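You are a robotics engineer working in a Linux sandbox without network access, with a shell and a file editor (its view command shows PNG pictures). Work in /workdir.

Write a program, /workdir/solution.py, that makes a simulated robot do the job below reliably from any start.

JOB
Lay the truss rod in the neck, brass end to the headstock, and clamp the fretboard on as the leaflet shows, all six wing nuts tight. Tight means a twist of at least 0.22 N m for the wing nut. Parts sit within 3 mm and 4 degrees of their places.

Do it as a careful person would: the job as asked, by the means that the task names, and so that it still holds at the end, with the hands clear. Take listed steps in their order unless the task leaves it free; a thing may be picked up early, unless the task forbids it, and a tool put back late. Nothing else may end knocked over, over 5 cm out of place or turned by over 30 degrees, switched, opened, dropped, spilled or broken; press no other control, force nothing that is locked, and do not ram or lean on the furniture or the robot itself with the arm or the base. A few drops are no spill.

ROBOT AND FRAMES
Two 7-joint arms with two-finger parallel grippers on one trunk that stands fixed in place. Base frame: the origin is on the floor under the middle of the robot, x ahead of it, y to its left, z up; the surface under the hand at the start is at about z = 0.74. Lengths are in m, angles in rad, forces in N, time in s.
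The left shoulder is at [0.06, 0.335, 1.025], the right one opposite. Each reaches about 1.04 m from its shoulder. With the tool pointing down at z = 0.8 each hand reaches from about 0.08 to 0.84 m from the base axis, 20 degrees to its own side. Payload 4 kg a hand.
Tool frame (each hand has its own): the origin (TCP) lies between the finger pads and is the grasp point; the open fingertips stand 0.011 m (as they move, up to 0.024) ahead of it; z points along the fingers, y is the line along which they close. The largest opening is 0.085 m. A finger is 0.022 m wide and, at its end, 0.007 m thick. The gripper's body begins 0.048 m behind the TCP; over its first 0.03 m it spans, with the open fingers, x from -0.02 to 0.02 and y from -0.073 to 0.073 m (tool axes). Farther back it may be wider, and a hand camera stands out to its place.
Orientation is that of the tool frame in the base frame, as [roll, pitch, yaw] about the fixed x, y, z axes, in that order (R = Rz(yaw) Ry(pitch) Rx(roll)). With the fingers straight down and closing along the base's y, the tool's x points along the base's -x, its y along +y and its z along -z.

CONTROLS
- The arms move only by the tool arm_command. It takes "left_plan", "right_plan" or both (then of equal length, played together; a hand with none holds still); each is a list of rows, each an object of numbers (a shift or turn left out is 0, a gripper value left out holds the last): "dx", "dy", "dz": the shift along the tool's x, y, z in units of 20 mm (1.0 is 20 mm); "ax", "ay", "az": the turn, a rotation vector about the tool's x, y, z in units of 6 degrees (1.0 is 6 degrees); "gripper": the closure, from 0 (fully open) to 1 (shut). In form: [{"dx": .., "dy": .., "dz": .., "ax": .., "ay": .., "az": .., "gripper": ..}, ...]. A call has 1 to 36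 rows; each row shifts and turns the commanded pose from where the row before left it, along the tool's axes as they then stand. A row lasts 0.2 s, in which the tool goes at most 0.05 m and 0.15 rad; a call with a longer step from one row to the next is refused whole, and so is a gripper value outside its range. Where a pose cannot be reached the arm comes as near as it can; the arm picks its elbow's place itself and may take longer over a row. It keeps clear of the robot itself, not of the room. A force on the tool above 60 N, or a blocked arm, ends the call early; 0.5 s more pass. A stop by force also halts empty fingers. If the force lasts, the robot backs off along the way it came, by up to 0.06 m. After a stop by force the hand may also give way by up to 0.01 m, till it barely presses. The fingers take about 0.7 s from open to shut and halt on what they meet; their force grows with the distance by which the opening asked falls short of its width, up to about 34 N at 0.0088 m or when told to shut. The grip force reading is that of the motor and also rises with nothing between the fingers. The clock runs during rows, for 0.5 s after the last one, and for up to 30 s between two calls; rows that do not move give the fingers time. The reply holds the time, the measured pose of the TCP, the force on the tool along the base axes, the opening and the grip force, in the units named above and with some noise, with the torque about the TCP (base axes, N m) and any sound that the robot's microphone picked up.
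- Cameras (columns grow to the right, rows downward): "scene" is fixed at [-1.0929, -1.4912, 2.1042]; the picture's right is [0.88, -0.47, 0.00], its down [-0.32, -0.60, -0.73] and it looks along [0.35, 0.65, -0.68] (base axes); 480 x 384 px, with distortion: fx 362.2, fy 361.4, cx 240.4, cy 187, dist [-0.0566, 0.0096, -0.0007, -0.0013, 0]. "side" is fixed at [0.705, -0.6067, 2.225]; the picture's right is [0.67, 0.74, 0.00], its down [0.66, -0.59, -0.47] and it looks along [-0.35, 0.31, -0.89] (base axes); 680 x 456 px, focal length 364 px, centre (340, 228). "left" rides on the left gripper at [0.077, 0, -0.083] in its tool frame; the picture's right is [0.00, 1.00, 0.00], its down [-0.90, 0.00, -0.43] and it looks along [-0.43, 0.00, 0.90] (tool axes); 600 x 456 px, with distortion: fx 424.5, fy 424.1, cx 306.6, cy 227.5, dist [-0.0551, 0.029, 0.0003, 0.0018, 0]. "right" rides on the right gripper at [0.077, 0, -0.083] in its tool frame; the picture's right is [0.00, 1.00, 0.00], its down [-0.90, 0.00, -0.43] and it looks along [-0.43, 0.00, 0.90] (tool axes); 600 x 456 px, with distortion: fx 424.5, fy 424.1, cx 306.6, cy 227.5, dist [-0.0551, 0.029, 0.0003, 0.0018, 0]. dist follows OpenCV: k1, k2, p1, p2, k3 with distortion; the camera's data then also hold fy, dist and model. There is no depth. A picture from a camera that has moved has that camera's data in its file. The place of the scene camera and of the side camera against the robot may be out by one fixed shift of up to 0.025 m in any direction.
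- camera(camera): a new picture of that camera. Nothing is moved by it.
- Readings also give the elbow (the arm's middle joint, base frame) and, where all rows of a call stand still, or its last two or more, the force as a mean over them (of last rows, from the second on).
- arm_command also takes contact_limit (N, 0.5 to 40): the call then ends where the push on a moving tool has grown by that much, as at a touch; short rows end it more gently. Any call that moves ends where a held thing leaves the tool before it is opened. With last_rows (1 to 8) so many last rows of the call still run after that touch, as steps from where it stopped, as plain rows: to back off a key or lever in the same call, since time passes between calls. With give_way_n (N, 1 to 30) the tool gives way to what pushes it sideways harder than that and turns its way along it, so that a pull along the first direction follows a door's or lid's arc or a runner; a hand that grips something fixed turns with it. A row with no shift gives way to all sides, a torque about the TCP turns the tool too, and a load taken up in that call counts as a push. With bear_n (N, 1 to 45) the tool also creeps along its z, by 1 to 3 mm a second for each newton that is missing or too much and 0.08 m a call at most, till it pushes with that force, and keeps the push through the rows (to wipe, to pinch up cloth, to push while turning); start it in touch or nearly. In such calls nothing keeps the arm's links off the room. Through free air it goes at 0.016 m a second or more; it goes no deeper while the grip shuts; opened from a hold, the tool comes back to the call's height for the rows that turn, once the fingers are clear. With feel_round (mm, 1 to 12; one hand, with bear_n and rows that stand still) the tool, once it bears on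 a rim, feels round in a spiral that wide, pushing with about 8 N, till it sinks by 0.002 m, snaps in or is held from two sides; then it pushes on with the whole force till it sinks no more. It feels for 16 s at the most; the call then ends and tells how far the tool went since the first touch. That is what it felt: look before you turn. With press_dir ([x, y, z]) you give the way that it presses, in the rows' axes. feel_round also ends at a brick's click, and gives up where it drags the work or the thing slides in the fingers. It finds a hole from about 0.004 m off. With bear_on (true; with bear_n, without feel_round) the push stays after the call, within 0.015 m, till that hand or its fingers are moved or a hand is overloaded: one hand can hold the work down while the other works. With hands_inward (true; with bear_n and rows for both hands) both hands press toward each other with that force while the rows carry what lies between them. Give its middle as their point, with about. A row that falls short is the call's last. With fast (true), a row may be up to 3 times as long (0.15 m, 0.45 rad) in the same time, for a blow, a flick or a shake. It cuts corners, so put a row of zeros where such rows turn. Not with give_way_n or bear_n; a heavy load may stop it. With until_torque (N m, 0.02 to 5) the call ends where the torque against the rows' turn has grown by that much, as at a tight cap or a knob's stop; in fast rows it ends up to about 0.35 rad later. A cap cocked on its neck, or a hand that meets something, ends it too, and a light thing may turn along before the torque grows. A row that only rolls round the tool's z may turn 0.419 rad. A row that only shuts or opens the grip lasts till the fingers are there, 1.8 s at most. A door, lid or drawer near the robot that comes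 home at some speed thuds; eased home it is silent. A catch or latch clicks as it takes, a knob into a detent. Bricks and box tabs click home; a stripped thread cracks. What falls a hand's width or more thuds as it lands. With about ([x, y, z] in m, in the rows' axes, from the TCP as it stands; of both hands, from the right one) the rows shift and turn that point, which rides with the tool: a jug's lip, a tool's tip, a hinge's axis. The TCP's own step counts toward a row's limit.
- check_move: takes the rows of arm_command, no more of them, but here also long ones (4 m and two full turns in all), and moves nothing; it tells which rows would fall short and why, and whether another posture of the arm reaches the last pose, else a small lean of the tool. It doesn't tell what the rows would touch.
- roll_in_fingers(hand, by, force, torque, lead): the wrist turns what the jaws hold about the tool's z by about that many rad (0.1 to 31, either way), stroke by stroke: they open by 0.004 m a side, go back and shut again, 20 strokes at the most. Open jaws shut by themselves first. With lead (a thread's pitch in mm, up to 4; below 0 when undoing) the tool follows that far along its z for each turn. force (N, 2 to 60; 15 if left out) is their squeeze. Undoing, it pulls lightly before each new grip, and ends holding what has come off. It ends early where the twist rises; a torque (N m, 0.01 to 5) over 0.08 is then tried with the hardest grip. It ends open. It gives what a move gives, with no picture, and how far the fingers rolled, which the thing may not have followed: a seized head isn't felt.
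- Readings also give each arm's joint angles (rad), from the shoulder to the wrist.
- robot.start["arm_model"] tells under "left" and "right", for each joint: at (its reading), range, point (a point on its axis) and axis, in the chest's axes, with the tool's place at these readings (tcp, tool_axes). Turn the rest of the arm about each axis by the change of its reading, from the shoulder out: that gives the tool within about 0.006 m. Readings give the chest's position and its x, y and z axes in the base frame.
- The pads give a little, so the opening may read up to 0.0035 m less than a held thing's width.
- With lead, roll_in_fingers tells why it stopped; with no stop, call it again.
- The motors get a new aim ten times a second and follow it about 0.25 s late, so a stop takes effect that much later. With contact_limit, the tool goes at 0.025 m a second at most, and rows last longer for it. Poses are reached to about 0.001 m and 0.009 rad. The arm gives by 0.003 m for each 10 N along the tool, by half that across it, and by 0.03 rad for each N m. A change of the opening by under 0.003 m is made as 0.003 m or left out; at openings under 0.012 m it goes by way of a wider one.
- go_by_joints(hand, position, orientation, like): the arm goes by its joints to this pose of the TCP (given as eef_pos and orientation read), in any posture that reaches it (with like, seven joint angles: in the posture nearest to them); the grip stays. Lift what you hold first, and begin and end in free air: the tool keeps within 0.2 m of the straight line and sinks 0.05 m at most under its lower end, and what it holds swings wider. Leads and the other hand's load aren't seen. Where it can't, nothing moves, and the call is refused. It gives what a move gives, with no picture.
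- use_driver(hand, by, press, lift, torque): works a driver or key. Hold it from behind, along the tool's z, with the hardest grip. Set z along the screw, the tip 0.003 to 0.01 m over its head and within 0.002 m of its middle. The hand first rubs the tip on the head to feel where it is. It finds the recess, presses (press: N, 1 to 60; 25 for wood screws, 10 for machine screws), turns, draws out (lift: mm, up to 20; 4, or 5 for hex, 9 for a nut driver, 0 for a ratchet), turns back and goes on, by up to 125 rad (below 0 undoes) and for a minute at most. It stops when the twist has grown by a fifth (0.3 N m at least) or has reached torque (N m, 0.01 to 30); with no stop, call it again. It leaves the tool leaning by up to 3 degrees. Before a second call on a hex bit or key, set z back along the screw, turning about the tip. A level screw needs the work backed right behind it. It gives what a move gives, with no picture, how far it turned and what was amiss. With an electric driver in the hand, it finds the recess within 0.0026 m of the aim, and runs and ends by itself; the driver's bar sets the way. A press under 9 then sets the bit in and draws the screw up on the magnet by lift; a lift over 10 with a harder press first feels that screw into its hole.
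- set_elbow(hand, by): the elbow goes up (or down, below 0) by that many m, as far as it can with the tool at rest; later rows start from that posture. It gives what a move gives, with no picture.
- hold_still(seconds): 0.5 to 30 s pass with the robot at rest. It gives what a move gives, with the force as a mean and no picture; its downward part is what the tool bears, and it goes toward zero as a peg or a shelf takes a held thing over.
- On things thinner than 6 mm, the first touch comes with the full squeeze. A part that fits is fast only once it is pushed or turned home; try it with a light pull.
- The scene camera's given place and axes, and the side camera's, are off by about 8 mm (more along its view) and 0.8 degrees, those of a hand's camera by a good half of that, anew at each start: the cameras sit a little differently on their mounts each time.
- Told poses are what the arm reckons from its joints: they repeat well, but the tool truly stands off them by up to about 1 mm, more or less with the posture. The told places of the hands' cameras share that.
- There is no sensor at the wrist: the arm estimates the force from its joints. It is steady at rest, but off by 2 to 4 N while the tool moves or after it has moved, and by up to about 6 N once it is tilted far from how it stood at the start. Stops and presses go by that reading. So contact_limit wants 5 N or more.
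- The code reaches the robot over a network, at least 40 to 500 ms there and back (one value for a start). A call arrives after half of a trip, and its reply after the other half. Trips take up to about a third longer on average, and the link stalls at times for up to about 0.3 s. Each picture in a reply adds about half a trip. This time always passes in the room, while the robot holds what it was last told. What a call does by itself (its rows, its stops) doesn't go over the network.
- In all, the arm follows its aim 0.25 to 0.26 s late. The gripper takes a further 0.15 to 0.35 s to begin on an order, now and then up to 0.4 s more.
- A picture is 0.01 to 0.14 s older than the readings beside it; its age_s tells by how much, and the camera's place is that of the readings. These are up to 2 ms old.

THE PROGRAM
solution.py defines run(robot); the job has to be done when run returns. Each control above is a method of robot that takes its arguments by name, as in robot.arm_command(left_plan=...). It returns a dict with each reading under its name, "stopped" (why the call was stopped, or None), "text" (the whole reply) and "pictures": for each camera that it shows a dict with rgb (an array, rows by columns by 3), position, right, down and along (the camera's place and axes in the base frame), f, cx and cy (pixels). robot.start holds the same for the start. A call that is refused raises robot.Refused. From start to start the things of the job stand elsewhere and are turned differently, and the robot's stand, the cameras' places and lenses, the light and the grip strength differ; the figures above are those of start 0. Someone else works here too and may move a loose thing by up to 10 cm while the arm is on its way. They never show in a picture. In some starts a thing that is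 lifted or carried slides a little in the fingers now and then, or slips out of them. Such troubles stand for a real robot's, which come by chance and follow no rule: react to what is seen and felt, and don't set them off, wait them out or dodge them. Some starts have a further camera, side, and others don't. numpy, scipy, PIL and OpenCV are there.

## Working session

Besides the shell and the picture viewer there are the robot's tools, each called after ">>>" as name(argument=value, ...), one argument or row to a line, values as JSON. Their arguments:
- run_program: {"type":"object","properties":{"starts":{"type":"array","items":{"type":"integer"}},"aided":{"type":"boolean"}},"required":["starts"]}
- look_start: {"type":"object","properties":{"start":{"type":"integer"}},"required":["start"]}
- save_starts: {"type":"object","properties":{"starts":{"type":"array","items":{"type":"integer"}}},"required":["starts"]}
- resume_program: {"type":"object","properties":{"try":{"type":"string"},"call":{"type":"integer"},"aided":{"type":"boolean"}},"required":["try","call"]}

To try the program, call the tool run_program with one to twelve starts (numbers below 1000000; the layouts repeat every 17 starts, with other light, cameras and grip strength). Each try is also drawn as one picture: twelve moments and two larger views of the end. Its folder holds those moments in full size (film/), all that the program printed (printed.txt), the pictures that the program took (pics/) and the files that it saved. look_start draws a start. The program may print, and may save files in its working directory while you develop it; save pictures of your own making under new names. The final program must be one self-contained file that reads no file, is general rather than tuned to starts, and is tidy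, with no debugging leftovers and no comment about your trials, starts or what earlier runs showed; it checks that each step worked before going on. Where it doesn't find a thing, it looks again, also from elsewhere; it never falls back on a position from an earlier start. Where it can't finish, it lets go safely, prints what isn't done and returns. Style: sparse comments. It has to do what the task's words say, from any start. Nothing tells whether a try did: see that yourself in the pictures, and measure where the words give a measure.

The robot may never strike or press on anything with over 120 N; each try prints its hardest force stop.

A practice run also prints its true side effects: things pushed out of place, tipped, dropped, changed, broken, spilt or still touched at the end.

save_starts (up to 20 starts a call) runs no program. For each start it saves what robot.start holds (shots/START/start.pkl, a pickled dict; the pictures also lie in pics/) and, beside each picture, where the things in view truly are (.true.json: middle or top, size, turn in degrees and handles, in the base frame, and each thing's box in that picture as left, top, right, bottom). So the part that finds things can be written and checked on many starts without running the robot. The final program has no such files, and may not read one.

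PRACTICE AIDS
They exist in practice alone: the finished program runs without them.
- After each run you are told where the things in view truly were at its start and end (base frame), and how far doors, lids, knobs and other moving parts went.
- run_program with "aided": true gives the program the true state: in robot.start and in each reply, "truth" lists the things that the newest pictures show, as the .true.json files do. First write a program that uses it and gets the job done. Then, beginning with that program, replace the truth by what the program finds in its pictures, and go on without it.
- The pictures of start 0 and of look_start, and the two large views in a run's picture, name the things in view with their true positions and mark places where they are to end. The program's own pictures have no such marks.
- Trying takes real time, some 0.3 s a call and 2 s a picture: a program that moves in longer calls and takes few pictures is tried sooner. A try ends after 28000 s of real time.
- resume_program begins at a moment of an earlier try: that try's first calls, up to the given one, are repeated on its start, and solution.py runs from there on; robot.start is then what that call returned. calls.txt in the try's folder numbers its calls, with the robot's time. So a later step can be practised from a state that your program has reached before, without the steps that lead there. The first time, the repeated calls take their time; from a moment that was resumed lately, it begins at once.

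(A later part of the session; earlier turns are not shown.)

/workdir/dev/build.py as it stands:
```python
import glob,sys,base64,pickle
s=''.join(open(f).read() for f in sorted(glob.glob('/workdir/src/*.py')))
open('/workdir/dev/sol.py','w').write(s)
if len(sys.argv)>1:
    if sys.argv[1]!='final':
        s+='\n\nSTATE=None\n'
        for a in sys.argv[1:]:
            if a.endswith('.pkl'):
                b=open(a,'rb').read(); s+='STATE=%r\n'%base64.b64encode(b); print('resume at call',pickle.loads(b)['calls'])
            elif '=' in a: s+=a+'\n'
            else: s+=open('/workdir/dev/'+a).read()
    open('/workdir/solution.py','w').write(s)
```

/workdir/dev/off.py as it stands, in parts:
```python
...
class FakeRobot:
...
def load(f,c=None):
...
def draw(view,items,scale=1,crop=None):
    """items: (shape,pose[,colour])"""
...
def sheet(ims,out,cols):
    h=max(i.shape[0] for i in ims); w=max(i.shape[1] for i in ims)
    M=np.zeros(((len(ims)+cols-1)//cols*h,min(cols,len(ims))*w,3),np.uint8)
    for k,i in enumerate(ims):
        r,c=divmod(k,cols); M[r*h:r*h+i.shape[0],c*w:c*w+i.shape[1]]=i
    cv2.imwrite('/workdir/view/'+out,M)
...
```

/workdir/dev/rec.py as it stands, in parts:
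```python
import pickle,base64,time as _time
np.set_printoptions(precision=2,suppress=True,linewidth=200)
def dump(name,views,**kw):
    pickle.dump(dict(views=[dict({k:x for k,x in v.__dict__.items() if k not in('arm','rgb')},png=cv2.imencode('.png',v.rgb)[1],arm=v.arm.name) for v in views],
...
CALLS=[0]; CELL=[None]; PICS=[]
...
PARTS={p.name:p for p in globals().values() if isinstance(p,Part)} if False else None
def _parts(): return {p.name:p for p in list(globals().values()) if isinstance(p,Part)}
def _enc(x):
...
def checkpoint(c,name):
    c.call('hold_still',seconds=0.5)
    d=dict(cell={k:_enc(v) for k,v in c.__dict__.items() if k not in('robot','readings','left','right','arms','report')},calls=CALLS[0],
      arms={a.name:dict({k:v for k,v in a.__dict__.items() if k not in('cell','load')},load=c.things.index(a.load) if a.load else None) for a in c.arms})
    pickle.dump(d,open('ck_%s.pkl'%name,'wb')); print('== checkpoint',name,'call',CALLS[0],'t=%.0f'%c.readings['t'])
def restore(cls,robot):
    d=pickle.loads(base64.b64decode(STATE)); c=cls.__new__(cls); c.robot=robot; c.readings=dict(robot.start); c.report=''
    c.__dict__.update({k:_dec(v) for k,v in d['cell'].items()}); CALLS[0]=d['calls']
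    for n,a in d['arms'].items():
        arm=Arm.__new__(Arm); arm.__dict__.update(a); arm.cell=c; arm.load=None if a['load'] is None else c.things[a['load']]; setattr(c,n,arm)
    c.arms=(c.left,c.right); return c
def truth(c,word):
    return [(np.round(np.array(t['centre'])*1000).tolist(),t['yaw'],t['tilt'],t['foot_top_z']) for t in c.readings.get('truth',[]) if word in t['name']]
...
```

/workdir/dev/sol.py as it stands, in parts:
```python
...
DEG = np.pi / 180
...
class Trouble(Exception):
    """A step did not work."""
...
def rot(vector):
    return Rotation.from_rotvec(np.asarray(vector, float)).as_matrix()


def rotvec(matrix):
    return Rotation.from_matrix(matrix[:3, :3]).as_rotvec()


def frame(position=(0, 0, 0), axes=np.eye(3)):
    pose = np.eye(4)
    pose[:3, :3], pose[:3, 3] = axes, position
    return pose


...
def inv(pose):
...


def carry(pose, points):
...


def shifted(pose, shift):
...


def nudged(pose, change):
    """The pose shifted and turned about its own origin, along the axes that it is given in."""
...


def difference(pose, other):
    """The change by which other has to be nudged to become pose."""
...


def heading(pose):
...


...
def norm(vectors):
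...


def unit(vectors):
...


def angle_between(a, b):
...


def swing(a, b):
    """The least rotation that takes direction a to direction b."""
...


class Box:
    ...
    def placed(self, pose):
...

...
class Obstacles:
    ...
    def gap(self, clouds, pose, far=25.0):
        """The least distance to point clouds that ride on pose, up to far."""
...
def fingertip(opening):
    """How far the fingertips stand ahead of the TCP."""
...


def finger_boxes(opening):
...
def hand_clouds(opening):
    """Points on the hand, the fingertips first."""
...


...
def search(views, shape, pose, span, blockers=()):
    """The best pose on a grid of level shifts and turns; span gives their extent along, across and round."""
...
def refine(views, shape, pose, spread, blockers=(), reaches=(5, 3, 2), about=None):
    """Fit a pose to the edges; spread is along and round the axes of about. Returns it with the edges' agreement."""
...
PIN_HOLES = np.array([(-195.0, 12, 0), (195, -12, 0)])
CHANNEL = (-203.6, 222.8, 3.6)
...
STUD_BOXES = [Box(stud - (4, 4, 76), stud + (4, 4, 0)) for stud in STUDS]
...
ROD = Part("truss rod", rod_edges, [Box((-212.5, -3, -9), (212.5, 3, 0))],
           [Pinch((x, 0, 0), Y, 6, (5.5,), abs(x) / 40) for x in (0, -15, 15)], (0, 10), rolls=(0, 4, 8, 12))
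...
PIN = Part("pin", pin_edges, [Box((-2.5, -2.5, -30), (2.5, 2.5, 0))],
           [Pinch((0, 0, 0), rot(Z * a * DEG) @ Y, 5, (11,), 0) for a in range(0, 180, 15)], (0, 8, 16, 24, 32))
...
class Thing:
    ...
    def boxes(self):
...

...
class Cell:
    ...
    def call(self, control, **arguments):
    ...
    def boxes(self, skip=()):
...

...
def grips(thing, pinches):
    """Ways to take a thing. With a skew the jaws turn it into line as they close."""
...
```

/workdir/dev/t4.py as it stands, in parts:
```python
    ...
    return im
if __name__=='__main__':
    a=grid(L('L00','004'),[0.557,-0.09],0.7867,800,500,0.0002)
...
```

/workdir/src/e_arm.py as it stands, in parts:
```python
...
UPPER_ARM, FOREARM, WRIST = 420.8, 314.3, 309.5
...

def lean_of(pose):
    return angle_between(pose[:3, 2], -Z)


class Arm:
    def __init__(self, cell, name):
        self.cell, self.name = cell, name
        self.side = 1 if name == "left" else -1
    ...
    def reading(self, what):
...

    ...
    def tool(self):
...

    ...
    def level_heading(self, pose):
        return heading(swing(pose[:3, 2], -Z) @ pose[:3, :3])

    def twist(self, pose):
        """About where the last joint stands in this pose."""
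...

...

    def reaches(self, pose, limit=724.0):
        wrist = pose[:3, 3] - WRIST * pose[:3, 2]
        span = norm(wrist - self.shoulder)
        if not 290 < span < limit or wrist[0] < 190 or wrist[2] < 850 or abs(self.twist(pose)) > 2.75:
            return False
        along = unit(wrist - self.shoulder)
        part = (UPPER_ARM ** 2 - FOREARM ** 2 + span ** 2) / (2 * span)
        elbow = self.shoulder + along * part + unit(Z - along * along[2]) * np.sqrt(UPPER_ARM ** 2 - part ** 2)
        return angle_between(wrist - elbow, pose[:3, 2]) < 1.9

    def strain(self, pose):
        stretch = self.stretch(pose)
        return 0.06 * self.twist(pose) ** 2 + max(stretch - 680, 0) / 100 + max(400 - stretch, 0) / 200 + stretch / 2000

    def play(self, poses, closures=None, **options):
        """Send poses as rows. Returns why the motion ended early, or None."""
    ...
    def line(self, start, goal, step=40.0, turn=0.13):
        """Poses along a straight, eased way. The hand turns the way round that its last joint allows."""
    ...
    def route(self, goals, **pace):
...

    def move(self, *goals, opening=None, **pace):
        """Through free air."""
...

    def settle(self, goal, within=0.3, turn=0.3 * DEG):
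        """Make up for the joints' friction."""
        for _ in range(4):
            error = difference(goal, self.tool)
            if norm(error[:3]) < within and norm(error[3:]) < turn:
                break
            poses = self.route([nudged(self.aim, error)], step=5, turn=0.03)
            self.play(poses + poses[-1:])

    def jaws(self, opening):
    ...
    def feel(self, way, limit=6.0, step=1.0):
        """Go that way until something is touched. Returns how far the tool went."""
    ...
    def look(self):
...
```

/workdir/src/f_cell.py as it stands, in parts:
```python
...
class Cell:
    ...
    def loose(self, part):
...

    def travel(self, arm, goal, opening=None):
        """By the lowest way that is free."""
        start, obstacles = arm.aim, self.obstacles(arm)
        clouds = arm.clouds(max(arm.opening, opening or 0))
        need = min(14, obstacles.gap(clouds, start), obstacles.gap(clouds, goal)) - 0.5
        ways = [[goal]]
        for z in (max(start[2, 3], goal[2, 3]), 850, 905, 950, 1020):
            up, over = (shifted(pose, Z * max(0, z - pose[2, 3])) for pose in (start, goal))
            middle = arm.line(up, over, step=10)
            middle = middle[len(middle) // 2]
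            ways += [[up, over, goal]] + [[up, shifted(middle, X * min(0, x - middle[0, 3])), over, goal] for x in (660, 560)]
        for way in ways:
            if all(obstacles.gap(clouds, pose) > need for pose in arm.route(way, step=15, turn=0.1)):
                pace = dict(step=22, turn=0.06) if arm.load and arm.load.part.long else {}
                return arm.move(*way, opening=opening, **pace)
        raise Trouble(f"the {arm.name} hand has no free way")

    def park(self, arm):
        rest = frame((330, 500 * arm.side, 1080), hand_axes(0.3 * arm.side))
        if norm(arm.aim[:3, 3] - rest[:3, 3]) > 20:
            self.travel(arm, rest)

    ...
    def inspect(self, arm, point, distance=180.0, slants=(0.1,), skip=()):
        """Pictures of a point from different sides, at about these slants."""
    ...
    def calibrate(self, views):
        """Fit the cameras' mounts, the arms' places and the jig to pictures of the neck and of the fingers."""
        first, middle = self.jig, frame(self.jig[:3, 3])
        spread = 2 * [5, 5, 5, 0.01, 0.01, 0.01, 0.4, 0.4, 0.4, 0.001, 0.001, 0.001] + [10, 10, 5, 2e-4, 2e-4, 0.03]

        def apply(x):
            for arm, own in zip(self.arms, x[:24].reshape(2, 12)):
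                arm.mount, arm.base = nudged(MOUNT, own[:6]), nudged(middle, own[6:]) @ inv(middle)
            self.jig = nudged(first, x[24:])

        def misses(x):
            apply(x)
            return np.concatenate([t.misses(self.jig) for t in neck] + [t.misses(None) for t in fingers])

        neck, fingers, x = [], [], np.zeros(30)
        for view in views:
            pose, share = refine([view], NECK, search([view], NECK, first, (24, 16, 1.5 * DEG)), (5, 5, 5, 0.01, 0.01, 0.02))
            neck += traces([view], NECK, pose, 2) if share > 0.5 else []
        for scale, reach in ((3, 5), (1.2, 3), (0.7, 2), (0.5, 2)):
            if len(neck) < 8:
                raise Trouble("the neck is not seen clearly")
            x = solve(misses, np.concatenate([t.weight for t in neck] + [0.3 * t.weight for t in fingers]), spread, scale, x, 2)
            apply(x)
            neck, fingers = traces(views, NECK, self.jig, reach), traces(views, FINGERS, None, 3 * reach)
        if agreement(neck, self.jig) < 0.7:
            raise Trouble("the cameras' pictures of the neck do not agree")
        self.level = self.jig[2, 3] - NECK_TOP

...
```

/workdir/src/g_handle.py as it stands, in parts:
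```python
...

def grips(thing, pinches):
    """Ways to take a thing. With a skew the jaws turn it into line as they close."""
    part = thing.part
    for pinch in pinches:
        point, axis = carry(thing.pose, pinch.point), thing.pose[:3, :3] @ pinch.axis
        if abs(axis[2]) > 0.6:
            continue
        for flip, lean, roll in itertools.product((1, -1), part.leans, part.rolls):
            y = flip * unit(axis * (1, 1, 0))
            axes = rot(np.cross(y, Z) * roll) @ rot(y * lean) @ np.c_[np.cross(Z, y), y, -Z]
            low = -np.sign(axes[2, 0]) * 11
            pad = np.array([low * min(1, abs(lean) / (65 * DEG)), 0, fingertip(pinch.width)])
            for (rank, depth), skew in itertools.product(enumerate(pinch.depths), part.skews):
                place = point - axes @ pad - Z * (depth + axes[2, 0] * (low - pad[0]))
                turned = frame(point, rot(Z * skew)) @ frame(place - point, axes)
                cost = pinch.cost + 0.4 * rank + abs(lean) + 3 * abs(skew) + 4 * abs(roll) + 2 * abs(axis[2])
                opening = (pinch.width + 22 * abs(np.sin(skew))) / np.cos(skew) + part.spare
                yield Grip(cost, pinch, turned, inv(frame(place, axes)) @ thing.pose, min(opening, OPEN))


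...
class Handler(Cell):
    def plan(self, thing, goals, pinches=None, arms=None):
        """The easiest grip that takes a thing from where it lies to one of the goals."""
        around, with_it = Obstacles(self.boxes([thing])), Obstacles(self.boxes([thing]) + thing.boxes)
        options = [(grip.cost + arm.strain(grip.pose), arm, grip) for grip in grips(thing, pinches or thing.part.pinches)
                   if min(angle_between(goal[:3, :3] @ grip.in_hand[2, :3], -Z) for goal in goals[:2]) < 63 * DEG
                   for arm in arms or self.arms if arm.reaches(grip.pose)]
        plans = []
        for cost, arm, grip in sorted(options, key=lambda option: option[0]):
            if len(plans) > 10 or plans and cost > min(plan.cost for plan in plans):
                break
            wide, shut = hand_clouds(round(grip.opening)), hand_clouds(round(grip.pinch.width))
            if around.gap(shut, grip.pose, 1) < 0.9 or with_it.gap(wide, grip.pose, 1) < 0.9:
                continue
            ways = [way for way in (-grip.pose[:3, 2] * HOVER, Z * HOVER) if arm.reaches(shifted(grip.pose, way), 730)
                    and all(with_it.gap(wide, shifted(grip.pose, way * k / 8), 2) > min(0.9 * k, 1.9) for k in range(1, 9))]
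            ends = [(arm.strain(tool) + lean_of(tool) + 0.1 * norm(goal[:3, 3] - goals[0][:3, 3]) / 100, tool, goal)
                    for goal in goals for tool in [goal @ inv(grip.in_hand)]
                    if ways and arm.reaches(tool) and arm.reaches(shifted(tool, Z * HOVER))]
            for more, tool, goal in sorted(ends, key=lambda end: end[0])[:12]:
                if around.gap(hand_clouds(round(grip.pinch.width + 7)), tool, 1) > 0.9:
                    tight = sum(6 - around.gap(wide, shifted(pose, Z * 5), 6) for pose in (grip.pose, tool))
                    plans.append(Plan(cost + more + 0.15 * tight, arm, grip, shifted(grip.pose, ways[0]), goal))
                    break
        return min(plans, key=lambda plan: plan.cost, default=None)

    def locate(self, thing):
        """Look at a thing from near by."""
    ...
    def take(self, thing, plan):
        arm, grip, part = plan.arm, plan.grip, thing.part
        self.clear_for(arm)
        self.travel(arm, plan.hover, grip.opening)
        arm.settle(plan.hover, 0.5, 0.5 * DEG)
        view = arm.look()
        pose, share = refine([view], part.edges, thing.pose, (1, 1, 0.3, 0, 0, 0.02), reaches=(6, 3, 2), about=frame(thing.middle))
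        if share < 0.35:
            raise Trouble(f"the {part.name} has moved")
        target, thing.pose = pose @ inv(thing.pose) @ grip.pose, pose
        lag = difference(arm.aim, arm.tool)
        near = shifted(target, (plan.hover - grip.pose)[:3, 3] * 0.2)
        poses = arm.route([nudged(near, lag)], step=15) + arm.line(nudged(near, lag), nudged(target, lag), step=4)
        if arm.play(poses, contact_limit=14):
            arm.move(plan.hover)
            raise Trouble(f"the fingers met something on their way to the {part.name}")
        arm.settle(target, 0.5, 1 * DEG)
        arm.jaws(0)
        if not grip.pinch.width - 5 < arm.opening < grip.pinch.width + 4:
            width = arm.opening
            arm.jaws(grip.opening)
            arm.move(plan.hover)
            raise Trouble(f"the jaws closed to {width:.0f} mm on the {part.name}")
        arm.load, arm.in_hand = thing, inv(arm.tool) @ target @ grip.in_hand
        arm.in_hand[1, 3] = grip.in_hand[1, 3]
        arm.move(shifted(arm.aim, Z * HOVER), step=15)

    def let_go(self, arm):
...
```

```bash
cd /workdir; python3 - <<'E'
import re
p='src/e_arm.py'; s=open(p).read()
s=s.replace('''    def reaches(self, pose, limit=724.0):
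        wrist = pose[:3, 3] - WRIST * pose[:3, 2]
        span = norm(wrist - self.shoulder)
        if not 290 < span < limit or wrist[0] < 190 or wrist[2] < 850 or abs(self.twist(pose)) > 2.75:
            return False
''','''    def reaches(self, pose, slack=0.0):
        """With a slack of 1 right up to the joints' ends."""
        wrist = pose[:3, 3] - WRIST * pose[:3, 2]
        span = norm(wrist - self.shoulder)
        if not 290 - 30 * slack < span < 724 + 9 * slack or wrist[0] < 190 - 50 * slack or wrist[2] < 850 - 20 * slack:
            return False
        if abs(self.twist(pose)) > 2.75 + 0.4 * slack:
            return False
''').replace("pose[:3, 2]) < 1.9\n","pose[:3, 2]) < 1.9 + 0.12 * slack\n")
s=s.replace('''    def settle(self, goal, within=0.3, turn=0.3 * DEG):
        """Make up for the joints' friction."""
        for _ in range(4):
            error = difference(goal, self.tool)
            if norm(error[:3]) < within and norm(error[3:]) < turn:
                break
            poses = self.route([nudged(self.aim, error)], step=5, turn=0.03)
            self.play(poses + poses[-1:])
''','''    def settle(self, goal, within=0.3, turn=0.3 * DEG, about=np.eye(4)):
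        """Make up for the joints' friction, at a place that rides on the tool."""
        for attempt in range(5):
            error = difference(goal @ about, self.tool @ about)
            if norm(error[3:]) < turn or attempt > 2:
                error[3:] = 0
                if norm(error) < within:
                    break
            poses = self.route([nudged(self.aim @ about, error) @ inv(about)], step=5, turn=0.03)
            self.play(poses + poses[-1:])

    def steer(self, places, **options):
        """Take the load through these poses of its own, which lie near each other."""
        lag = difference(self.aim, self.tool)
        return self.play([nudged(place @ inv(self.in_hand), lag) for place in places], **options)
''')
s=s.replace('''def lean_of(pose):
    return angle_between(pose[:3, 2], -Z)
''','''def lean_of(pose):
    return angle_between(pose[:3, 2], -Z)


def straightened(pose):
    return frame(pose[:3, 3], swing(pose[:3, 2], -Z) @ pose[:3, :3])
''').replace("return heading(swing(pose[:3, 2], -Z) @ pose[:3, :3])","return heading(straightened(pose))")
open(p,'w').write(s)

p='src/f_cell.py'; s=open(p).read()
a=s.index('    def travel('); b=s.index('    def park(')
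s=s[:a]+'''    def ways(self, arm, goal):
        """Ways to a pose, the lowest first."""
        yield [goal]
        start = arm.aim
        for z, straighten in itertools.product((max(start[2, 3], goal[2, 3]), 850, 905, 950, 1020), range(3)):
            up, over = (shifted(pose, Z * max(0, z - pose[2, 3])) for pose in (start, goal))
            up, over = straightened(up) if straighten else up, straightened(over) if straighten > 1 else over
            middle = arm.line(up, over, step=10)
            middle = middle[len(middle) // 2]
            yield [up, over, goal]
            for x in (660, 560):
                if middle[0, 3] > x:
                    yield [up, shifted(middle, X * (x - middle[0, 3])), over, goal]

    def travel(self, arm, goal, opening=None):
        obstacles, clouds = self.obstacles(arm), arm.clouds(max(arm.opening, opening or 0))
        need = min(14, obstacles.gap(clouds, arm.aim), obstacles.gap(clouds, goal)) - 0.5
        pace = dict(step=22, turn=0.06) if arm.load and arm.load.part.long else {}
        for slack in (0.7, 1, 2):
            for way in self.ways(arm, goal):
                poses = arm.route(way, step=15, turn=0.1)
                if all(arm.reaches(pose, slack) for pose in poses) and all(obstacles.gap(clouds, pose) > need for pose in poses):
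                    return arm.move(*way, opening=opening, **pace)
        raise Trouble(f"the {arm.name} hand has no free way")

'''+s[b:]
open(p,'w').write(s)
p='src/g_handle.py'; s=open(p).read()
s=s.replace("arm.reaches(shifted(grip.pose, way), 730)","arm.reaches(shifted(grip.pose, way), 0.6)")
open(p,'w').write(s)
E
cat > src/h_job.py <<'E'


# ---------------------------------------------------------------- the job

def ramped(start, end, count):
    """Poses from start to end, without start."""
    return [nudged(start, difference(end, start) * (k + 1) / count) for k in range(count)]


class Job(Handler):
    def on_neck(self, x, y, z, pitch=0.0, yaw=0.0):
        return self.jig @ frame((x, y, z), rot(Z * yaw) @ rot(Y * pitch))

    def fetch(self, thing, goals, height):
        """Take a thing and hold it at that height over the goal that suits best."""
        self.locate(thing)
        plan = self.plan(thing, goals)
        if not plan:
            raise Trouble(f"the {thing.part.name} can't be taken where it lies")
        self.take(thing, plan)
        self.travel(plan.arm, shifted(plan.goal, Z * height) @ inv(plan.arm.in_hand))
        return plan.arm, plan.goal

    def measure(self, arm, views):
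        """Find how a load lies in the hand, which has stood still for these pictures and takes one more."""
        thing, views = arm.load, views + [arm.look()]
        hand = [box.placed(arm.tool) for box in finger_boxes(arm.opening)[::4]] + [box.placed(self.jig) for box in STUD_BOXES]
        about = frame((arm.tool @ frame(Z * (fingertip(arm.opening) - 4)))[:3, 3], thing.pose[:3, :3])
        pose = search(views, thing.part.edges, thing.pose, (10, 0, 0), hand)
        pose, share = refine(views, thing.part.edges, pose, (3, 0.3, 1, 0.003, 0.02, 0.004), hand, about=about)
        if share < 0.35:
            raise Trouble(f"the {thing.part.name} is not seen in the hand")
        thing.pose, arm.in_hand = pose, inv(arm.tool) @ pose

    def lay_rod(self, rod):
        arm, goal = self.fetch(rod, [self.on_neck(np.mean(CHANNEL[:2]), 0, 0)], 24)
        watcher, heel = self.arms[arm is self.left], frame((-212.5, 0, -9))
        self.measure(arm, self.inspect(watcher, carry(rod.pose, (-190, 0, 0)), 170, (0.75, 0), [rod]))

        def place(x, y, z, pitch, yaw=0.0):
            return self.on_neck(CHANNEL[0] + x, y, z, -pitch * DEG, yaw * DEG) @ inv(heel)

        arm.move(place(5, 0, 3, 1.5) @ inv(arm.in_hand), step=5)
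        arm.settle(place(5, 0, 3, 1.5) @ inv(arm.in_hand), 0.25, 0.2 * DEG, arm.in_hand @ heel)
        yield 'over'
        arm.steer([place(5, y, z, 1.5) for y, z in ((0, 1.5), (0, 0), (0, -1.5), (1, -2), (-1, -2.5), (0, -3), (0, -4))])
        yield 'heel in'
        arm.steer([place(x, 0, -4, 1.5) for x in (3, 1, 0, -0.7, -0.7)])
        yield 'wall'
        arm.steer([place(-0.3, 0, -4, pitch, yaw) for pitch, yaw in zip(np.linspace(1.4, 0.2, 12), itertools.cycle((0.2, 0, -0.2, 0)))], contact_limit=10)
        yield 'level'
        arm.feel(-Z * 2.5)
        yield 'down'
        self.let_go(arm)
        rod.pose, rod.fitted = goal, True
E
cat > dev/m4.py <<'E'
def run(robot):
    c=restore(Job,robot); rod=c.loose(ROD)[0]
    for tag in c.lay_rod(rod):
        a=c.left; d=inv(c.jig)@rod.pose
        print(tag,CALLS[0],'heel',carry(d,(-212.5,0,-9))-(CHANNEL[0],0,0),'head',carry(d,(212.5,0,-9))-(CHANNEL[1],0,0),'F',a.force,'T',a.reading('ft_torque'))
        c.right.look()
    c.inspect(c.right,carry(c.jig,(-190,0,0)),170,(0.75,0)); c.inspect(c.left,carry(c.jig,(200,0,0)),170,(0.75,0))
    print(truth(c,'rod'))
    checkpoint(c,'rod')
E
cat >> dev/rec.py <<'E'
_measure=Job.measure
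def _measure2(self,arm,*a,**k):
    b=arm.in_hand.copy(); r=_measure(self,arm,*a,**k); d=inv(b)@arm.in_hand
    print('  [%d] measured %s: change in its own axes %s mm %s deg'%(CALLS[0],arm.load.part.name,d[:3,3],rotvec(d)/DEG)); return r
Job.measure=_measure2
E
python3 dev/build.py rec.py runs/011_start5/ck_setup.pkl m4.py
```

```text
resume at call 36
```

>>> resume_program(
  try="011_start5",
  call=36,
  aided=true,
)

```text
start 5: the program crashed; ended at 89 s after 2 calls; force stops 0; side effects: none; picture: runs/013_start5/film.png
truly, at the start (base frame, m): blue truss rod middle [0.772, 0.327, 0.745], turned -90.0 degrees; slotted rosewood fretboard middle [0.685, 0.388, 0.76], turned -90.0 degrees; long maple caul middle [0.684, -0.15, 0.752], turned -90.0 degrees; brass locating pin middle [0.591, -0.225, 0.766], turned -89.0 degrees; brass locating pin middle [0.592, -0.281, 0.766], turned -89.0 degrees; red clamp bar middle [0.741, 0.006, 0.746], turned -3.0 degrees; red clamp bar middle [0.813, -0.14, 0.746], turned 91.0 degrees; red clamp bar middle [0.888, -0.305, 0.746], turned 143.0 degrees; wing nut middle [0.396, -0.246, 0.748], turned -1.0 degrees; wing nut middle [0.387, -0.072, 0.748], turned 78.0 degrees; wing nut middle [0.337, -0.133, 0.748], turned -15.0 degrees; wing nut middle [0.764, -0.22, 0.748], turned -138.0 degrees; wing nut middle [0.569, -0.417, 0.748], turned -123.0 degrees; wing nut middle [0.75, -0.298, 0.748], turned -122.0 degrees; neck clamping jig middle [0.557, 0.19, 0.79], turned -90.0 degrees; wing nut board middle [0.544, -0.254, 0.75], turned -89.0 degrees
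truly, at the end (base frame, m): blue truss rod middle [0.772, 0.327, 0.745], turned -90.0 degrees; slotted rosewood fretboard middle [0.685, 0.388, 0.76], turned -90.0 degrees; long maple caul middle [0.684, -0.15, 0.752], turned -90.0 degrees; red clamp bar middle [0.741, 0.006, 0.746], turned -3.0 degrees; red clamp bar middle [0.813, -0.14, 0.746], turned 91.0 degrees; red clamp bar middle [0.888, -0.305, 0.746], turned 143.0 degrees; wing nut middle [0.396, -0.246, 0.748], turned -1.0 degrees; wing nut middle [0.337, -0.133, 0.748], turned -15.0 degrees; leaflet middle [0.891, 0.105, 0.873], turned -90.0 degrees; fretboard rest middle [0.685, 0.388, 0.748], turned -90.0 degrees; neck clamping jig middle [0.557, 0.19, 0.79], turned -90.0 degrees; short tone bar middle [0.432, -0.608, 0.747], turned 2.0 degrees; long tone bar middle [0.442, -0.652, 0.747], turned -1.0 degrees; red-marked cross brace middle [0.497, -0.698, 0.747], turned 0.0 degrees
Traceback (most recent call last):
  File "solution.py", line 1420, in run
    for tag in c.lay_rod(rod):
               ~~~~~~~~~^^^^^
  File "solution.py", line 1330, in lay_rod
    arm, goal = self.fetch(rod, [self.on_neck(np.mean(CHANNEL[:2]), 0, 0)], 24)
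                ~~~~~~~~~~^^^^^^^^^^^^^^^^^^^^^^^^^^^^^^^^^^^^^^^^^^^^^^^^^^^^^
  File "solution.py", line 1313, in fetch
    raise Trouble(f"the {thing.part.name} can't be taken where it lies")
<run_path>.Trouble: the truss rod can't be taken where it lies
```

```bash
cd /workdir; cat > dev/t20.py <<'E'
from off import *
import base64
def unpack(f):
    import sol
    src=open('/workdir/dev/rec.py').read()
    ns=dict(sol.__dict__); ns['STATE']=base64.b64encode(open(f,'rb').read())
    a=src.index('def _parts'); b=src.index('def truth')
    exec('import pickle,base64\nCALLS=[0]\n'+src[a:b],ns)
    return ns['restore'](sol.Job,FakeRobot())
if __name__=='__main__':
    c=unpack('runs/011_start5/ck_setup.pkl')
    rod=c.loose(ROD)[0]; print(rod.pose); print(c.leaflet[0].pose, c.jig)
    for t in c.things: print(t.part.name,t.pose[:3,3],heading(t.pose)/DEG)
    around=Obstacles(c.boxes([rod])); goal=c.on_neck(9.6,0,0)
    for g in list(grips(rod,ROD.pinches))[:42]:
        if c.left.reaches(g.pose):
            print(g.pose[:3,3],g.pose[:3,2],g.pose[:3,0],[round(around.gap([cl],g.pose),1) for cl in hand_clouds(18)],around.gap(hand_clouds(13),goal@inv(g.in_hand)))
E
cd dev; python3 -c "
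import os; os.chdir('/workdir'); import sys; sys.path.insert(0,'dev'); exec(open('dev/t20.py').read())"
```

```text
[[ -0.    -1.    -0.   774.07]
 [  1.    -0.    -0.   326.35]
 [  0.    -0.     1.   748.04]
 [  0.     0.     0.     1.  ]]
[[  0.    -0.87   0.5  928.24]
 [  1.     0.    -0.   106.  ]
 [  0.     0.5    0.87 839.51]
 [  0.     0.     0.     1.  ]] [[ -0.    -1.    -0.   556.91]
 [  1.    -0.     0.   105.07]
 [ -0.    -0.     1.   786.69]
 [  0.     0.     0.     1.  ]]
nut board [ 545.15 -254.29  747.85] 90.74217030323918
truss rod [774.07 326.35 748.04] 90.27789679327041
fretboard [686.25 387.85 762.15] 89.8391965601464
caul [ 685.18 -150.54  762.5 ] 90.04984881407908
clamp bar [ 889.93 -306.06  751.04] 52.86493406746143
clamp bar [742.12   4.97 751.05] 87.41229645905435
clamp bar [ 813.73 -140.97  751.07] 1.1277027124401338
pin [ 593.51 -281.66  779.86] 90.74217030323918
pin [ 592.78 -225.67  779.86] 90.74217030323918
wing nut [ 396.85 -245.97  739.19] 0.0
wing nut [ 752.01 -300.    739.19] 0.0
wing nut [ 765.58 -222.17  739.19] 0.0
wing nut [ 338.48 -133.12  739.19] 0.0
wing nut [ 571.86 -417.63  739.19] 0.0
wing nut [387.41 -73.5  739.19] 0.0
[769.11 323.83 767.5 ] [ 0.2   0.17 -0.96] [ 0.04 -0.98 -0.17] [np.float64(0.1), np.float64(17.8), 25.0, 25.0, 25.0, 25.0] -7.073283116947437
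[770.76 323.84 767.81] [ 0.14  0.17 -0.98] [ 0.03 -0.98 -0.17] [np.float64(1.2), np.float64(13.1), np.float64(19.8), 25.0, 25.0, 25.0] -6.130024081089573
[772.42 323.85 767.99] [ 0.07  0.17 -0.98] [ 0.02 -0.98 -0.17] [np.float64(2.3), np.float64(8.5), np.float64(14.1), 25.0, 25.0, 25.0] -5.183695619195305
[774.08 323.85 768.06] [-0.    0.17 -0.98] [ 0.   -0.98 -0.17] [np.float64(3.4), np.float64(3.9), np.float64(8.4), 25.0, np.float64(20.4), 25.0] -4.242305465185723
[769.09 326.32 765.99] [ 0.21  0.   -0.98] [ 0. -1.  0.] [np.float64(0.1), np.float64(19.8), 25.0, 25.0, 25.0, 25.0] -8.319094710336685
[770.74 326.33 766.28] [ 0.14  0.   -0.99] [ 0. -1.  0.] [np.float64(1.2), np.float64(14.9), np.float64(22.1), 25.0, 25.0, 25.0] -7.391275706945748
[772.4  326.34 766.45] [ 0.07  0.   -1.  ] [ 0. -1.  0.] [np.float64(2.3), np.float64(10.0), np.float64(16.1), 25.0, 25.0, 25.0] -6.454242665227071
[774.07 326.35 766.51] [ 0.  0. -1.] [ 0. -1.  0.] [np.float64(3.4), np.float64(5.2), np.float64(10.1), 25.0, np.float64(24.0), 25.0] -5.51595803274904
[769.09 328.82 767.5 ] [ 0.21 -0.17 -0.96] [-0.03 -0.98  0.17] [np.float64(0.1), np.float64(21.0), 25.0, 25.0, 25.0, 25.0] -8.318922996965512
[770.73 328.83 767.81] [ 0.14 -0.17 -0.98] [-0.02 -0.98  0.17] [np.float64(1.2), np.float64(16.8), np.float64(24.1), 25.0, 25.0, 25.0] -7.391087393000134
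[772.39 328.84 767.99] [ 0.07 -0.17 -0.98] [-0.01 -0.98  0.17] [np.float64(2.3), np.float64(11.8), np.float64(18.0), 25.0, 25.0, 25.0] -6.454038656966304
[774.06 328.84 768.06] [ 0.   -0.17 -0.98] [ 0.   -0.98  0.17] [np.float64(3.4), np.float64(6.9), np.float64(11.9), 25.0, 25.0, 25.0] -5.5157393128938565
[774.06 328.84 768.06] [ 0.   -0.17 -0.98] [-0.    0.98 -0.17] [np.float64(3.4), np.float64(6.9), np.float64(11.9), 25.0, 25.0, 25.0] -5.5157393128938565
[772.39 328.84 767.99] [ 0.07 -0.17 -0.98] [ 0.01  0.98 -0.17] [np.float64(2.3), np.float64(11.8), np.float64(18.0), 25.0, 25.0, 25.0] -6.454038656966304
[770.73 328.83 767.81] [ 0.14 -0.17 -0.98] [ 0.02  0.98 -0.17] [np.float64(1.2), np.float64(16.8), np.float64(24.1), 25.0, 25.0, 25.0] -7.391087393000134
[769.09 328.82 767.5 ] [ 0.21 -0.17 -0.96] [ 0.03  0.98 -0.17] [np.float64(0.1), np.float64(21.0), 25.0, 25.0, 25.0, 25.0] -8.318922996965512
[774.07 326.35 766.51] [ 0.  0. -1.] [-0.  1.  0.] [np.float64(3.4), np.float64(5.2), np.float64(10.1), 25.0, np.float64(24.0), 25.0] -5.51595803274904
[772.4  326.34 766.45] [ 0.07  0.   -1.  ] [-0.  1. -0.] [np.float64(2.3), np.float64(10.0), np.float64(16.1), 25.0, 25.0, 25.0] -6.454242665227071
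[770.74 326.33 766.28] [ 0.14  0.   -0.99] [-0.  1. -0.] [np.float64(1.2), np.float64(14.9), np.float64(22.1), 25.0, 25.0, 25.0] -7.391275706945748
[769.09 326.32 765.99] [ 0.21  0.   -0.98] [-0.  1. -0.] [np.float64(0.1), np.float64(19.8), 25.0, 25.0, 25.0, 25.0] -8.319094710336685
[774.08 323.85 768.06] [-0.    0.17 -0.98] [-0.    0.98  0.17] [np.float64(3.4), np.float64(3.9), np.float64(8.4), 25.0, np.float64(20.4), 25.0] -4.242305465185723
[772.42 323.85 767.99] [ 0.07  0.17 -0.98] [-0.02  0.98  0.17] [np.float64(2.3), np.float64(8.5), np.float64(14.1), 25.0, 25.0, 25.0] -5.183695619195305
[770.76 323.84 767.81] [ 0.14  0.17 -0.98] [-0.03  0.98  0.17] [np.float64(1.2), np.float64(13.1), np.float64(19.8), 25.0, 25.0, 25.0] -6.130024081089573
[769.11 323.83 767.5 ] [ 0.2   0.17 -0.96] [-0.04  0.98  0.17] [np.float64(0.1), np.float64(17.8), 25.0, 25.0, 25.0, 25.0] -7.073283116947437
```

```bash
cd /workdir; python3 - <<'E'
p='src/g_handle.py'; s=open(p).read()
s=s.replace('''"""Ways to take a thing. With a skew the jaws turn it into line as they close."""''','''"""Ways to take a thing. With a skew or a roll the jaws turn it into line as they close."""''')
s=s.replace('''            low = -np.sign(axes[2, 0]) * 11
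''','''            lined_up = nudged(frame(point), np.r_[0, 0, 0, rotvec(swing(flip * axis, axes[:, 1]))]) @ shifted(thing.pose, -point)
            low = -np.sign(axes[2, 0]) * 11
''').replace("inv(frame(place, axes)) @ thing.pose, min(opening","inv(frame(place, axes)) @ lined_up, min(opening")
open(p,'w').write(s)
p='src/h_job.py'; s=open(p).read()
s=s.replace("np.mean(CHANNEL[:2]), 0, 0)], 24)","np.mean(CHANNEL[:2]), 0, 7)], 17)")
open(p,'w').write(s)
p='src/f_cell.py'; s=open(p).read()
s=s.replace("[10, 10, 5, 2e-4, 2e-4, 0.03]","[10, 10, 0.3, 2e-4, 2e-4, 0.03]")
open(p,'w').write(s)
E
python3 dev/build.py rec.py runs/011_start5/ck_setup.pkl m4.py
cat > dev/t21.py <<'E'
import os; os.chdir('/workdir')
from off import *
for s in (0,1,5,8,9,14):
    c,vs,d=load(f'data/cal{s}.pkl')
    j=d['jig'].copy(); j[2,3]=787.5; c.jig=j; t=time.time(); c.calibrate(vs); print(s,d['jig'][:3,3],c.jig[:3,3],heading(c.jig)/DEG,time.time()-t)
E
python3 dev/t21.py
```

```text
resume at call 36
0 [556.99 105.59 786.7 ] [556.98 105.58 787.19] 90.08392125113599 1.3545494079589844
1 [556.64 106.1  786.98] [556.63 106.12 787.29] 90.07622120698964 1.0674338340759277
5 [556.8  105.11 786.75] [556.8  105.13 787.18] 90.015154840145 1.0158650875091553
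8 [556.59 205.07 787.4 ] [556.59 205.06 787.46] 89.9989241096494 1.1362826824188232
9 [557.05 -94.6  788.04] [557.06 -94.61 787.72] 90.09648400397485 1.0507886409759521
14 [556.74 104.74 787.44] [556.74 104.75 787.48] 89.99202295077652 1.0660083293914795
```

>>> resume_program(
  try="011_start5",
  call=36,
  aided=true,
)

```text
start 5: the program crashed; ended at 115 s after 17 calls; force stops 0; side effects: fb rod is still touched; picture: runs/014_start5/film.png
truly, at the start (base frame, m): blue truss rod middle [0.772, 0.327, 0.745], turned -90.0 degrees; slotted rosewood fretboard middle [0.685, 0.388, 0.76], turned -90.0 degrees; long maple caul middle [0.684, -0.15, 0.752], turned -90.0 degrees; brass locating pin middle [0.591, -0.225, 0.766], turned -89.0 degrees; brass locating pin middle [0.592, -0.281, 0.766], turned -89.0 degrees; red clamp bar middle [0.741, 0.006, 0.746], turned -3.0 degrees; red clamp bar middle [0.813, -0.14, 0.746], turned 91.0 degrees; red clamp bar middle [0.888, -0.305, 0.746], turned 143.0 degrees; wing nut middle [0.396, -0.246, 0.748], turned -1.0 degrees; wing nut middle [0.387, -0.072, 0.748], turned 78.0 degrees; wing nut middle [0.337, -0.133, 0.748], turned -15.0 degrees; wing nut middle [0.764, -0.22, 0.748], turned -138.0 degrees; wing nut middle [0.569, -0.417, 0.748], turned -123.0 degrees; wing nut middle [0.75, -0.298, 0.748], turned -122.0 degrees; neck clamping jig middle [0.557, 0.19, 0.79], turned -90.0 degrees; wing nut board middle [0.544, -0.254, 0.75], turned -89.0 degrees
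truly, at the end (base frame, m): blue truss rod middle [0.772, 0.327, 0.79], turned -90.0 degrees; slotted rosewood fretboard middle [0.685, 0.388, 0.76], turned -90.0 degrees; long maple caul middle [0.684, -0.15, 0.752], turned -90.0 degrees; red clamp bar middle [0.741, 0.006, 0.746], turned -3.0 degrees; red clamp bar middle [0.813, -0.14, 0.746], turned 91.0 degrees; red clamp bar middle [0.888, -0.305, 0.746], turned 143.0 degrees; wing nut middle [0.396, -0.246, 0.748], turned -1.0 degrees; wing nut middle [0.337, -0.133, 0.748], turned -15.0 degrees; fretboard rest middle [0.685, 0.388, 0.748], turned -90.0 degrees; leaflet middle [0.891, 0.105, 0.873], turned -90.0 degrees; neck clamping jig middle [0.557, 0.19, 0.79], turned -90.0 degrees; short tone bar middle [0.432, -0.608, 0.747], turned 2.0 degrees; long tone bar middle [0.442, -0.652, 0.747], turned -1.0 degrees; red-marked cross brace middle [0.497, -0.698, 0.747], turned 0.0 degrees
  [38] take truss rod [772.83 327.47 748.05] yaw 90.3 tilt 0.0 left: width 6 open 18 lean 0 twist 1.6 stretch 715 cost 1.2 -> goal lean 0 twist 1.2
     got width 5.9
solution.py:862: RuntimeWarning: invalid value encountered in sqrt
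  elbow = self.shoulder + along * part + unit(Z - along * along[2]) * np.sqrt(UPPER_ARM ** 2 - part ** 2)
Traceback (most recent call last):
  File "solution.py", line 1421, in run
    for tag in c.lay_rod(rod):
               ~~~~~~~~~^^^^^
  File "solution.py", line 1331, in lay_rod
    arm, goal = self.fetch(rod, [self.on_neck(np.mean(CHANNEL[:2]), 0, 7)], 17)
                ~~~~~~~~~~^^^^^^^^^^^^^^^^^^^^^^^^^^^^^^^^^^^^^^^^^^^^^^^^^^^^^
  File "solution.py", line 1316, in fetch
    self.travel(plan.arm, shifted(plan.goal, Z * height) @ inv(plan.arm.in_hand))
    ~~~~~~~~~~~^^^^^^^^^^^^^^^^^^^^^^^^^^^^^^^^^^^^^^^^^^^^^^^^^^^^^^^^^^^^^^^^^^
  File "solution.py", line 1022, in travel
    raise Trouble(f"the {arm.name} hand has no free way")
<run_path>.Trouble: the left hand has no free way
```

```bash
cd /workdir; python3 - <<'E'
p='src/f_cell.py'; s=open(p).read()
s=s.replace('''            up, over = (shifted(pose, Z * max(0, z - pose[2, 3])) for pose in (start, goal))
            up, over = straightened(up) if straighten else up, straightened(over) if straighten > 1 else over
''','''            up = arm.raised(straightened(start) if straighten else start, z)
            over = arm.raised(straightened(goal) if straighten > 1 else goal, z)
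''').replace("for slack in (0.7, 1, 2):","for slack in (0.7, 1.2):")
open(p,'w').write(s)
p='src/e_arm.py'; s=open(p).read()
s=s.replace('''    def strain(self, pose):''','''    def raised(self, pose, z):
        """The pose at that height or above, drawn in as far as the arm's length demands."""
        pose = shifted(pose, Z * max(0, z - pose[2, 3]))
        inward = unit((self.shoulder - pose[:3, 3] + WRIST * pose[:3, 2]) * (1, 1, 0))
        options = [shifted(pose, inward * far) for far in range(0, 200, 10)]
        return next((option for option in options if self.reaches(option, 0.6)), pose)

    def strain(self, pose):''').replace("np.sqrt(UPPER_ARM ** 2 - part ** 2)","np.sqrt(max(UPPER_ARM ** 2 - part ** 2, 0))")
open(p,'w').write(s)
E
python3 dev/build.py rec.py runs/011_start5/ck_setup.pkl m4.py
```

```text
resume at call 36
```

>>> resume_program(
  try="011_start5",
  call=36,
  aided=true,
)

```text
start 5: the program ran to its end; ended at 156 s after 36 calls; force stops 0; side effects: none; picture: runs/015_start5/film.png
truly, at the start (base frame, m): blue truss rod middle [0.772, 0.327, 0.745], turned -90.0 degrees; slotted rosewood fretboard middle [0.685, 0.388, 0.76], turned -90.0 degrees; long maple caul middle [0.684, -0.15, 0.752], turned -90.0 degrees; brass locating pin middle [0.591, -0.225, 0.766], turned -89.0 degrees; brass locating pin middle [0.592, -0.281, 0.766], turned -89.0 degrees; red clamp bar middle [0.741, 0.006, 0.746], turned -3.0 degrees; red clamp bar middle [0.813, -0.14, 0.746], turned 91.0 degrees; red clamp bar middle [0.888, -0.305, 0.746], turned 143.0 degrees; wing nut middle [0.396, -0.246, 0.748], turned -1.0 degrees; wing nut middle [0.387, -0.072, 0.748], turned 78.0 degrees; wing nut middle [0.337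, -0.133, 0.748], turned -15.0 degrees; wing nut middle [0.764, -0.22, 0.748], turned -138.0 degrees; wing nut middle [0.569, -0.417, 0.748], turned -123.0 degrees; wing nut middle [0.75, -0.298, 0.748], turned -122.0 degrees; neck clamping jig middle [0.557, 0.19, 0.79], turned -90.0 degrees; wing nut board middle [0.544, -0.254, 0.75], turned -89.0 degrees
truly, at the end (base frame, m): blue truss rod middle [0.557, 0.114, 0.783], turned -90.0 degrees; slotted rosewood fretboard middle [0.685, 0.388, 0.76], turned -90.0 degrees; long maple caul middle [0.684, -0.15, 0.752], turned -90.0 degrees; red clamp bar middle [0.741, 0.006, 0.746], turned -3.0 degrees; red clamp bar middle [0.813, -0.14, 0.746], turned 91.0 degrees; red clamp bar middle [0.888, -0.305, 0.746], turned 143.0 degrees; wing nut middle [0.396, -0.246, 0.748], turned -1.0 degrees; short tone bar middle [0.432, -0.608, 0.747], turned 2.0 degrees; long tone bar middle [0.442, -0.652, 0.747], turned -1.0 degrees; red-marked cross brace middle [0.497, -0.698, 0.747], turned 0.0 degrees
  [38] take truss rod [772.83 327.47 748.05] yaw 90.3 tilt 0.0 left: width 6 open 18 lean 0 twist 1.6 stretch 715 cost 1.2 -> goal lean 0 twist 1.2
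     got width 5.9
  [52] measured truss rod: change in its own axes [-0.21  0.12 -0.09] mm [0.1  0.08 0.3 ] deg
over 58 heel [ 5.78 -0.2   3.42] head [ 4.19  1.35 16.02] F [ 0.9  0.3 -0.9] T [0.01 0.14 0.  ]
heel in 60 heel [ 4.78 -0.3  -4.54] head [ 3.23 -0.44  6.78] F [-0.4  1.4  1.4] T [-0.24  0.    0.12]
wall 62 heel [ 0.71 -0.58 -4.05] head [-0.85  0.13  7.69] F [0.2 3.4 0.6] T [-0.19  0.25 -0.07]
level 64 heel [ 0.55 -0.19 -4.  ] head [-0.86 -0.34 -1.17] F [2.1 3.2 2.9] T [-0.06  0.32  0.13]
down 66 heel [ 0.55 -0.19 -4.1 ] head [-0.86 -0.34 -1.27] F [0.9 3.7 6.5] T [-0.06  0.38  0.12]
[([557.0, 114.0, 783.0], -90.0, 0, [0.778, 0.788])]
== checkpoint rod call 72 t=156
```

```bash
cd /workdir; cat > dev/vs.py <<'E'
# usage: vs.py run out.png cols scale call[:x,y,z,half]...   (point in the jig frame)
import os; os.chdir('/workdir')
from off import *
run,out,cols,scale=sys.argv[1],sys.argv[2],int(sys.argv[3]),float(sys.argv[4])
run=glob.glob(f'runs/{run}*')[0] if not os.path.isdir(run) else run
items=sys.argv[5:] or [os.path.basename(f)[1:5] for f in sorted(glob.glob(run+'/v*.pkl'))]
ims=[]
P={p.name:p for p in sol.__dict__.values() if isinstance(p,Part)}
for it in items:
    mark=it.endswith('+'); it=it.rstrip('+')
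    n,*crop=it.split(':'); c,vs,d=load(f'{run}/v{int(n):04d}.pkl')
    cr=None
    if crop:
        a=[float(x) for x in crop[0].split(',')]; cr=(carry(d['jig'],a[:3]),a[3])
    things=[(P[k].edges,p) for k,p,f in d['things']] if mark else []
    im=draw(vs[0],things,scale,cr).copy(); cv2.putText(im,n,(4,16),0,.55,(0,255,255),2); ims.append(im)
sheet(ims,out,cols); print(items)
E
python3 dev/vs.py 015 a.png 4 0.6
```

```text
['0038', '0043', '0049', '0051', '0052', '0059', '0061', '0063', '0065', '0067']
```

View /workdir/view/a.png

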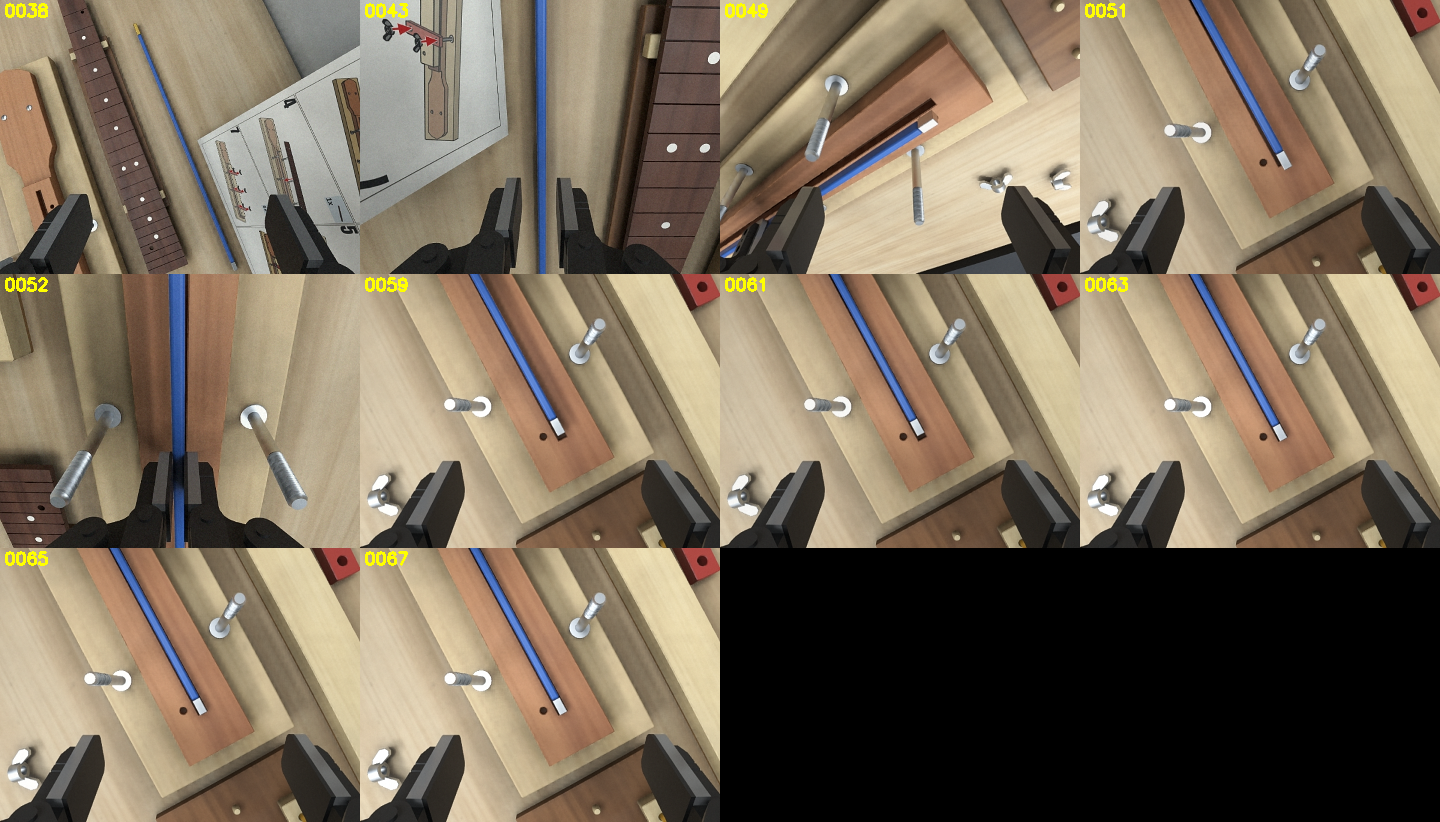

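```bash
cd /workdir; python3 - <<'E'
p='src/g_handle.py'; s=open(p).read()
s=s.replace('''            lined_up = nudged(frame(point), np.r_[0, 0, 0, rotvec(swing(flip * axis, axes[:, 1]))]) @ shifted(thing.pose, -point)
''','').replace("inv(frame(place, axes)) @ lined_up, min(opening","lined_up(inv(frame(place, axes)) @ thing.pose, pinch), min(opening")
s=s.replace('''def grips(thing, pinches):''','''def lined_up(in_hand, pinch):
    """How a thing lies in the hand once the jaws have centred it and turned it into line."""
    axis = in_hand[:3, :3] @ pinch.axis
    axes = swing(axis, Y * np.sign(axis[1])) @ in_hand[:3, :3]
    return frame(carry(in_hand, pinch.point) * (1, 0, 1) - axes @ pinch.point, axes)


def grips(thing, pinches):''')
s=s.replace('''        arm.load, arm.in_hand = thing, inv(arm.tool) @ target @ grip.in_hand
        arm.in_hand[1, 3] = grip.in_hand[1, 3]
''','''        arm.load, arm.in_hand = thing, lined_up(inv(arm.tool) @ target @ grip.in_hand, grip.pinch)
''')
open(p,'w').write(s)
p='src/h_job.py'; s=open(p).read()
s=s.replace("rod.pose, rod.fitted = goal, True","rod.pose, rod.fitted = shifted(goal, -7 * Z), True")
s+='''
    def set_pin(self, pin, hole):
        goals = [self.on_neck(*(hole + Z * 16), yaw=yaw * DEG) for yaw in range(0, 360, 15)]
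        arm, goal = self.fetch(pin, goals, 22)
        yield 'hover'
        tip = frame(-Z * 30)
        arm.settle(shifted(goal, Z * 16) @ inv(arm.in_hand), 0.25, 0.5 * DEG, arm.in_hand @ tip)
        yield 'over'
        print(arm.feel(-Z * 21))
        yield 'down'
        self.let_go(arm)
        pin.pose, pin.fitted = goal, True
'''
open(p,'w').write(s)
E
cat > dev/m4.py <<'E'
def run(robot):
    c=restore(Job,robot); c.things[1].pose=shifted(c.things[1].pose,-7*Z)
    for pin,hole in zip(c.loose(PIN),PIN_HOLES):
      for tag in c.set_pin(pin,hole):
        a=[a for a in c.arms if a.load][0]; d=inv(c.jig)@pin.pose
        print(tag,CALLS[0],'tip',carry(d,(0,0,-30))-hole,'top',d[:3,3]-hole,'F',a.force,'T',a.reading('ft_torque'))
        a.look()
      c.inspect(a,carry(c.jig,hole+Z*10),170,(0.75,0),[pin])
    print(truth(c,'pin'))
    checkpoint(c,'pins')
E
python3 dev/build.py rec.py runs/015_start5/ck_rod.pkl m4.py
```

```text
resume at call 72
```

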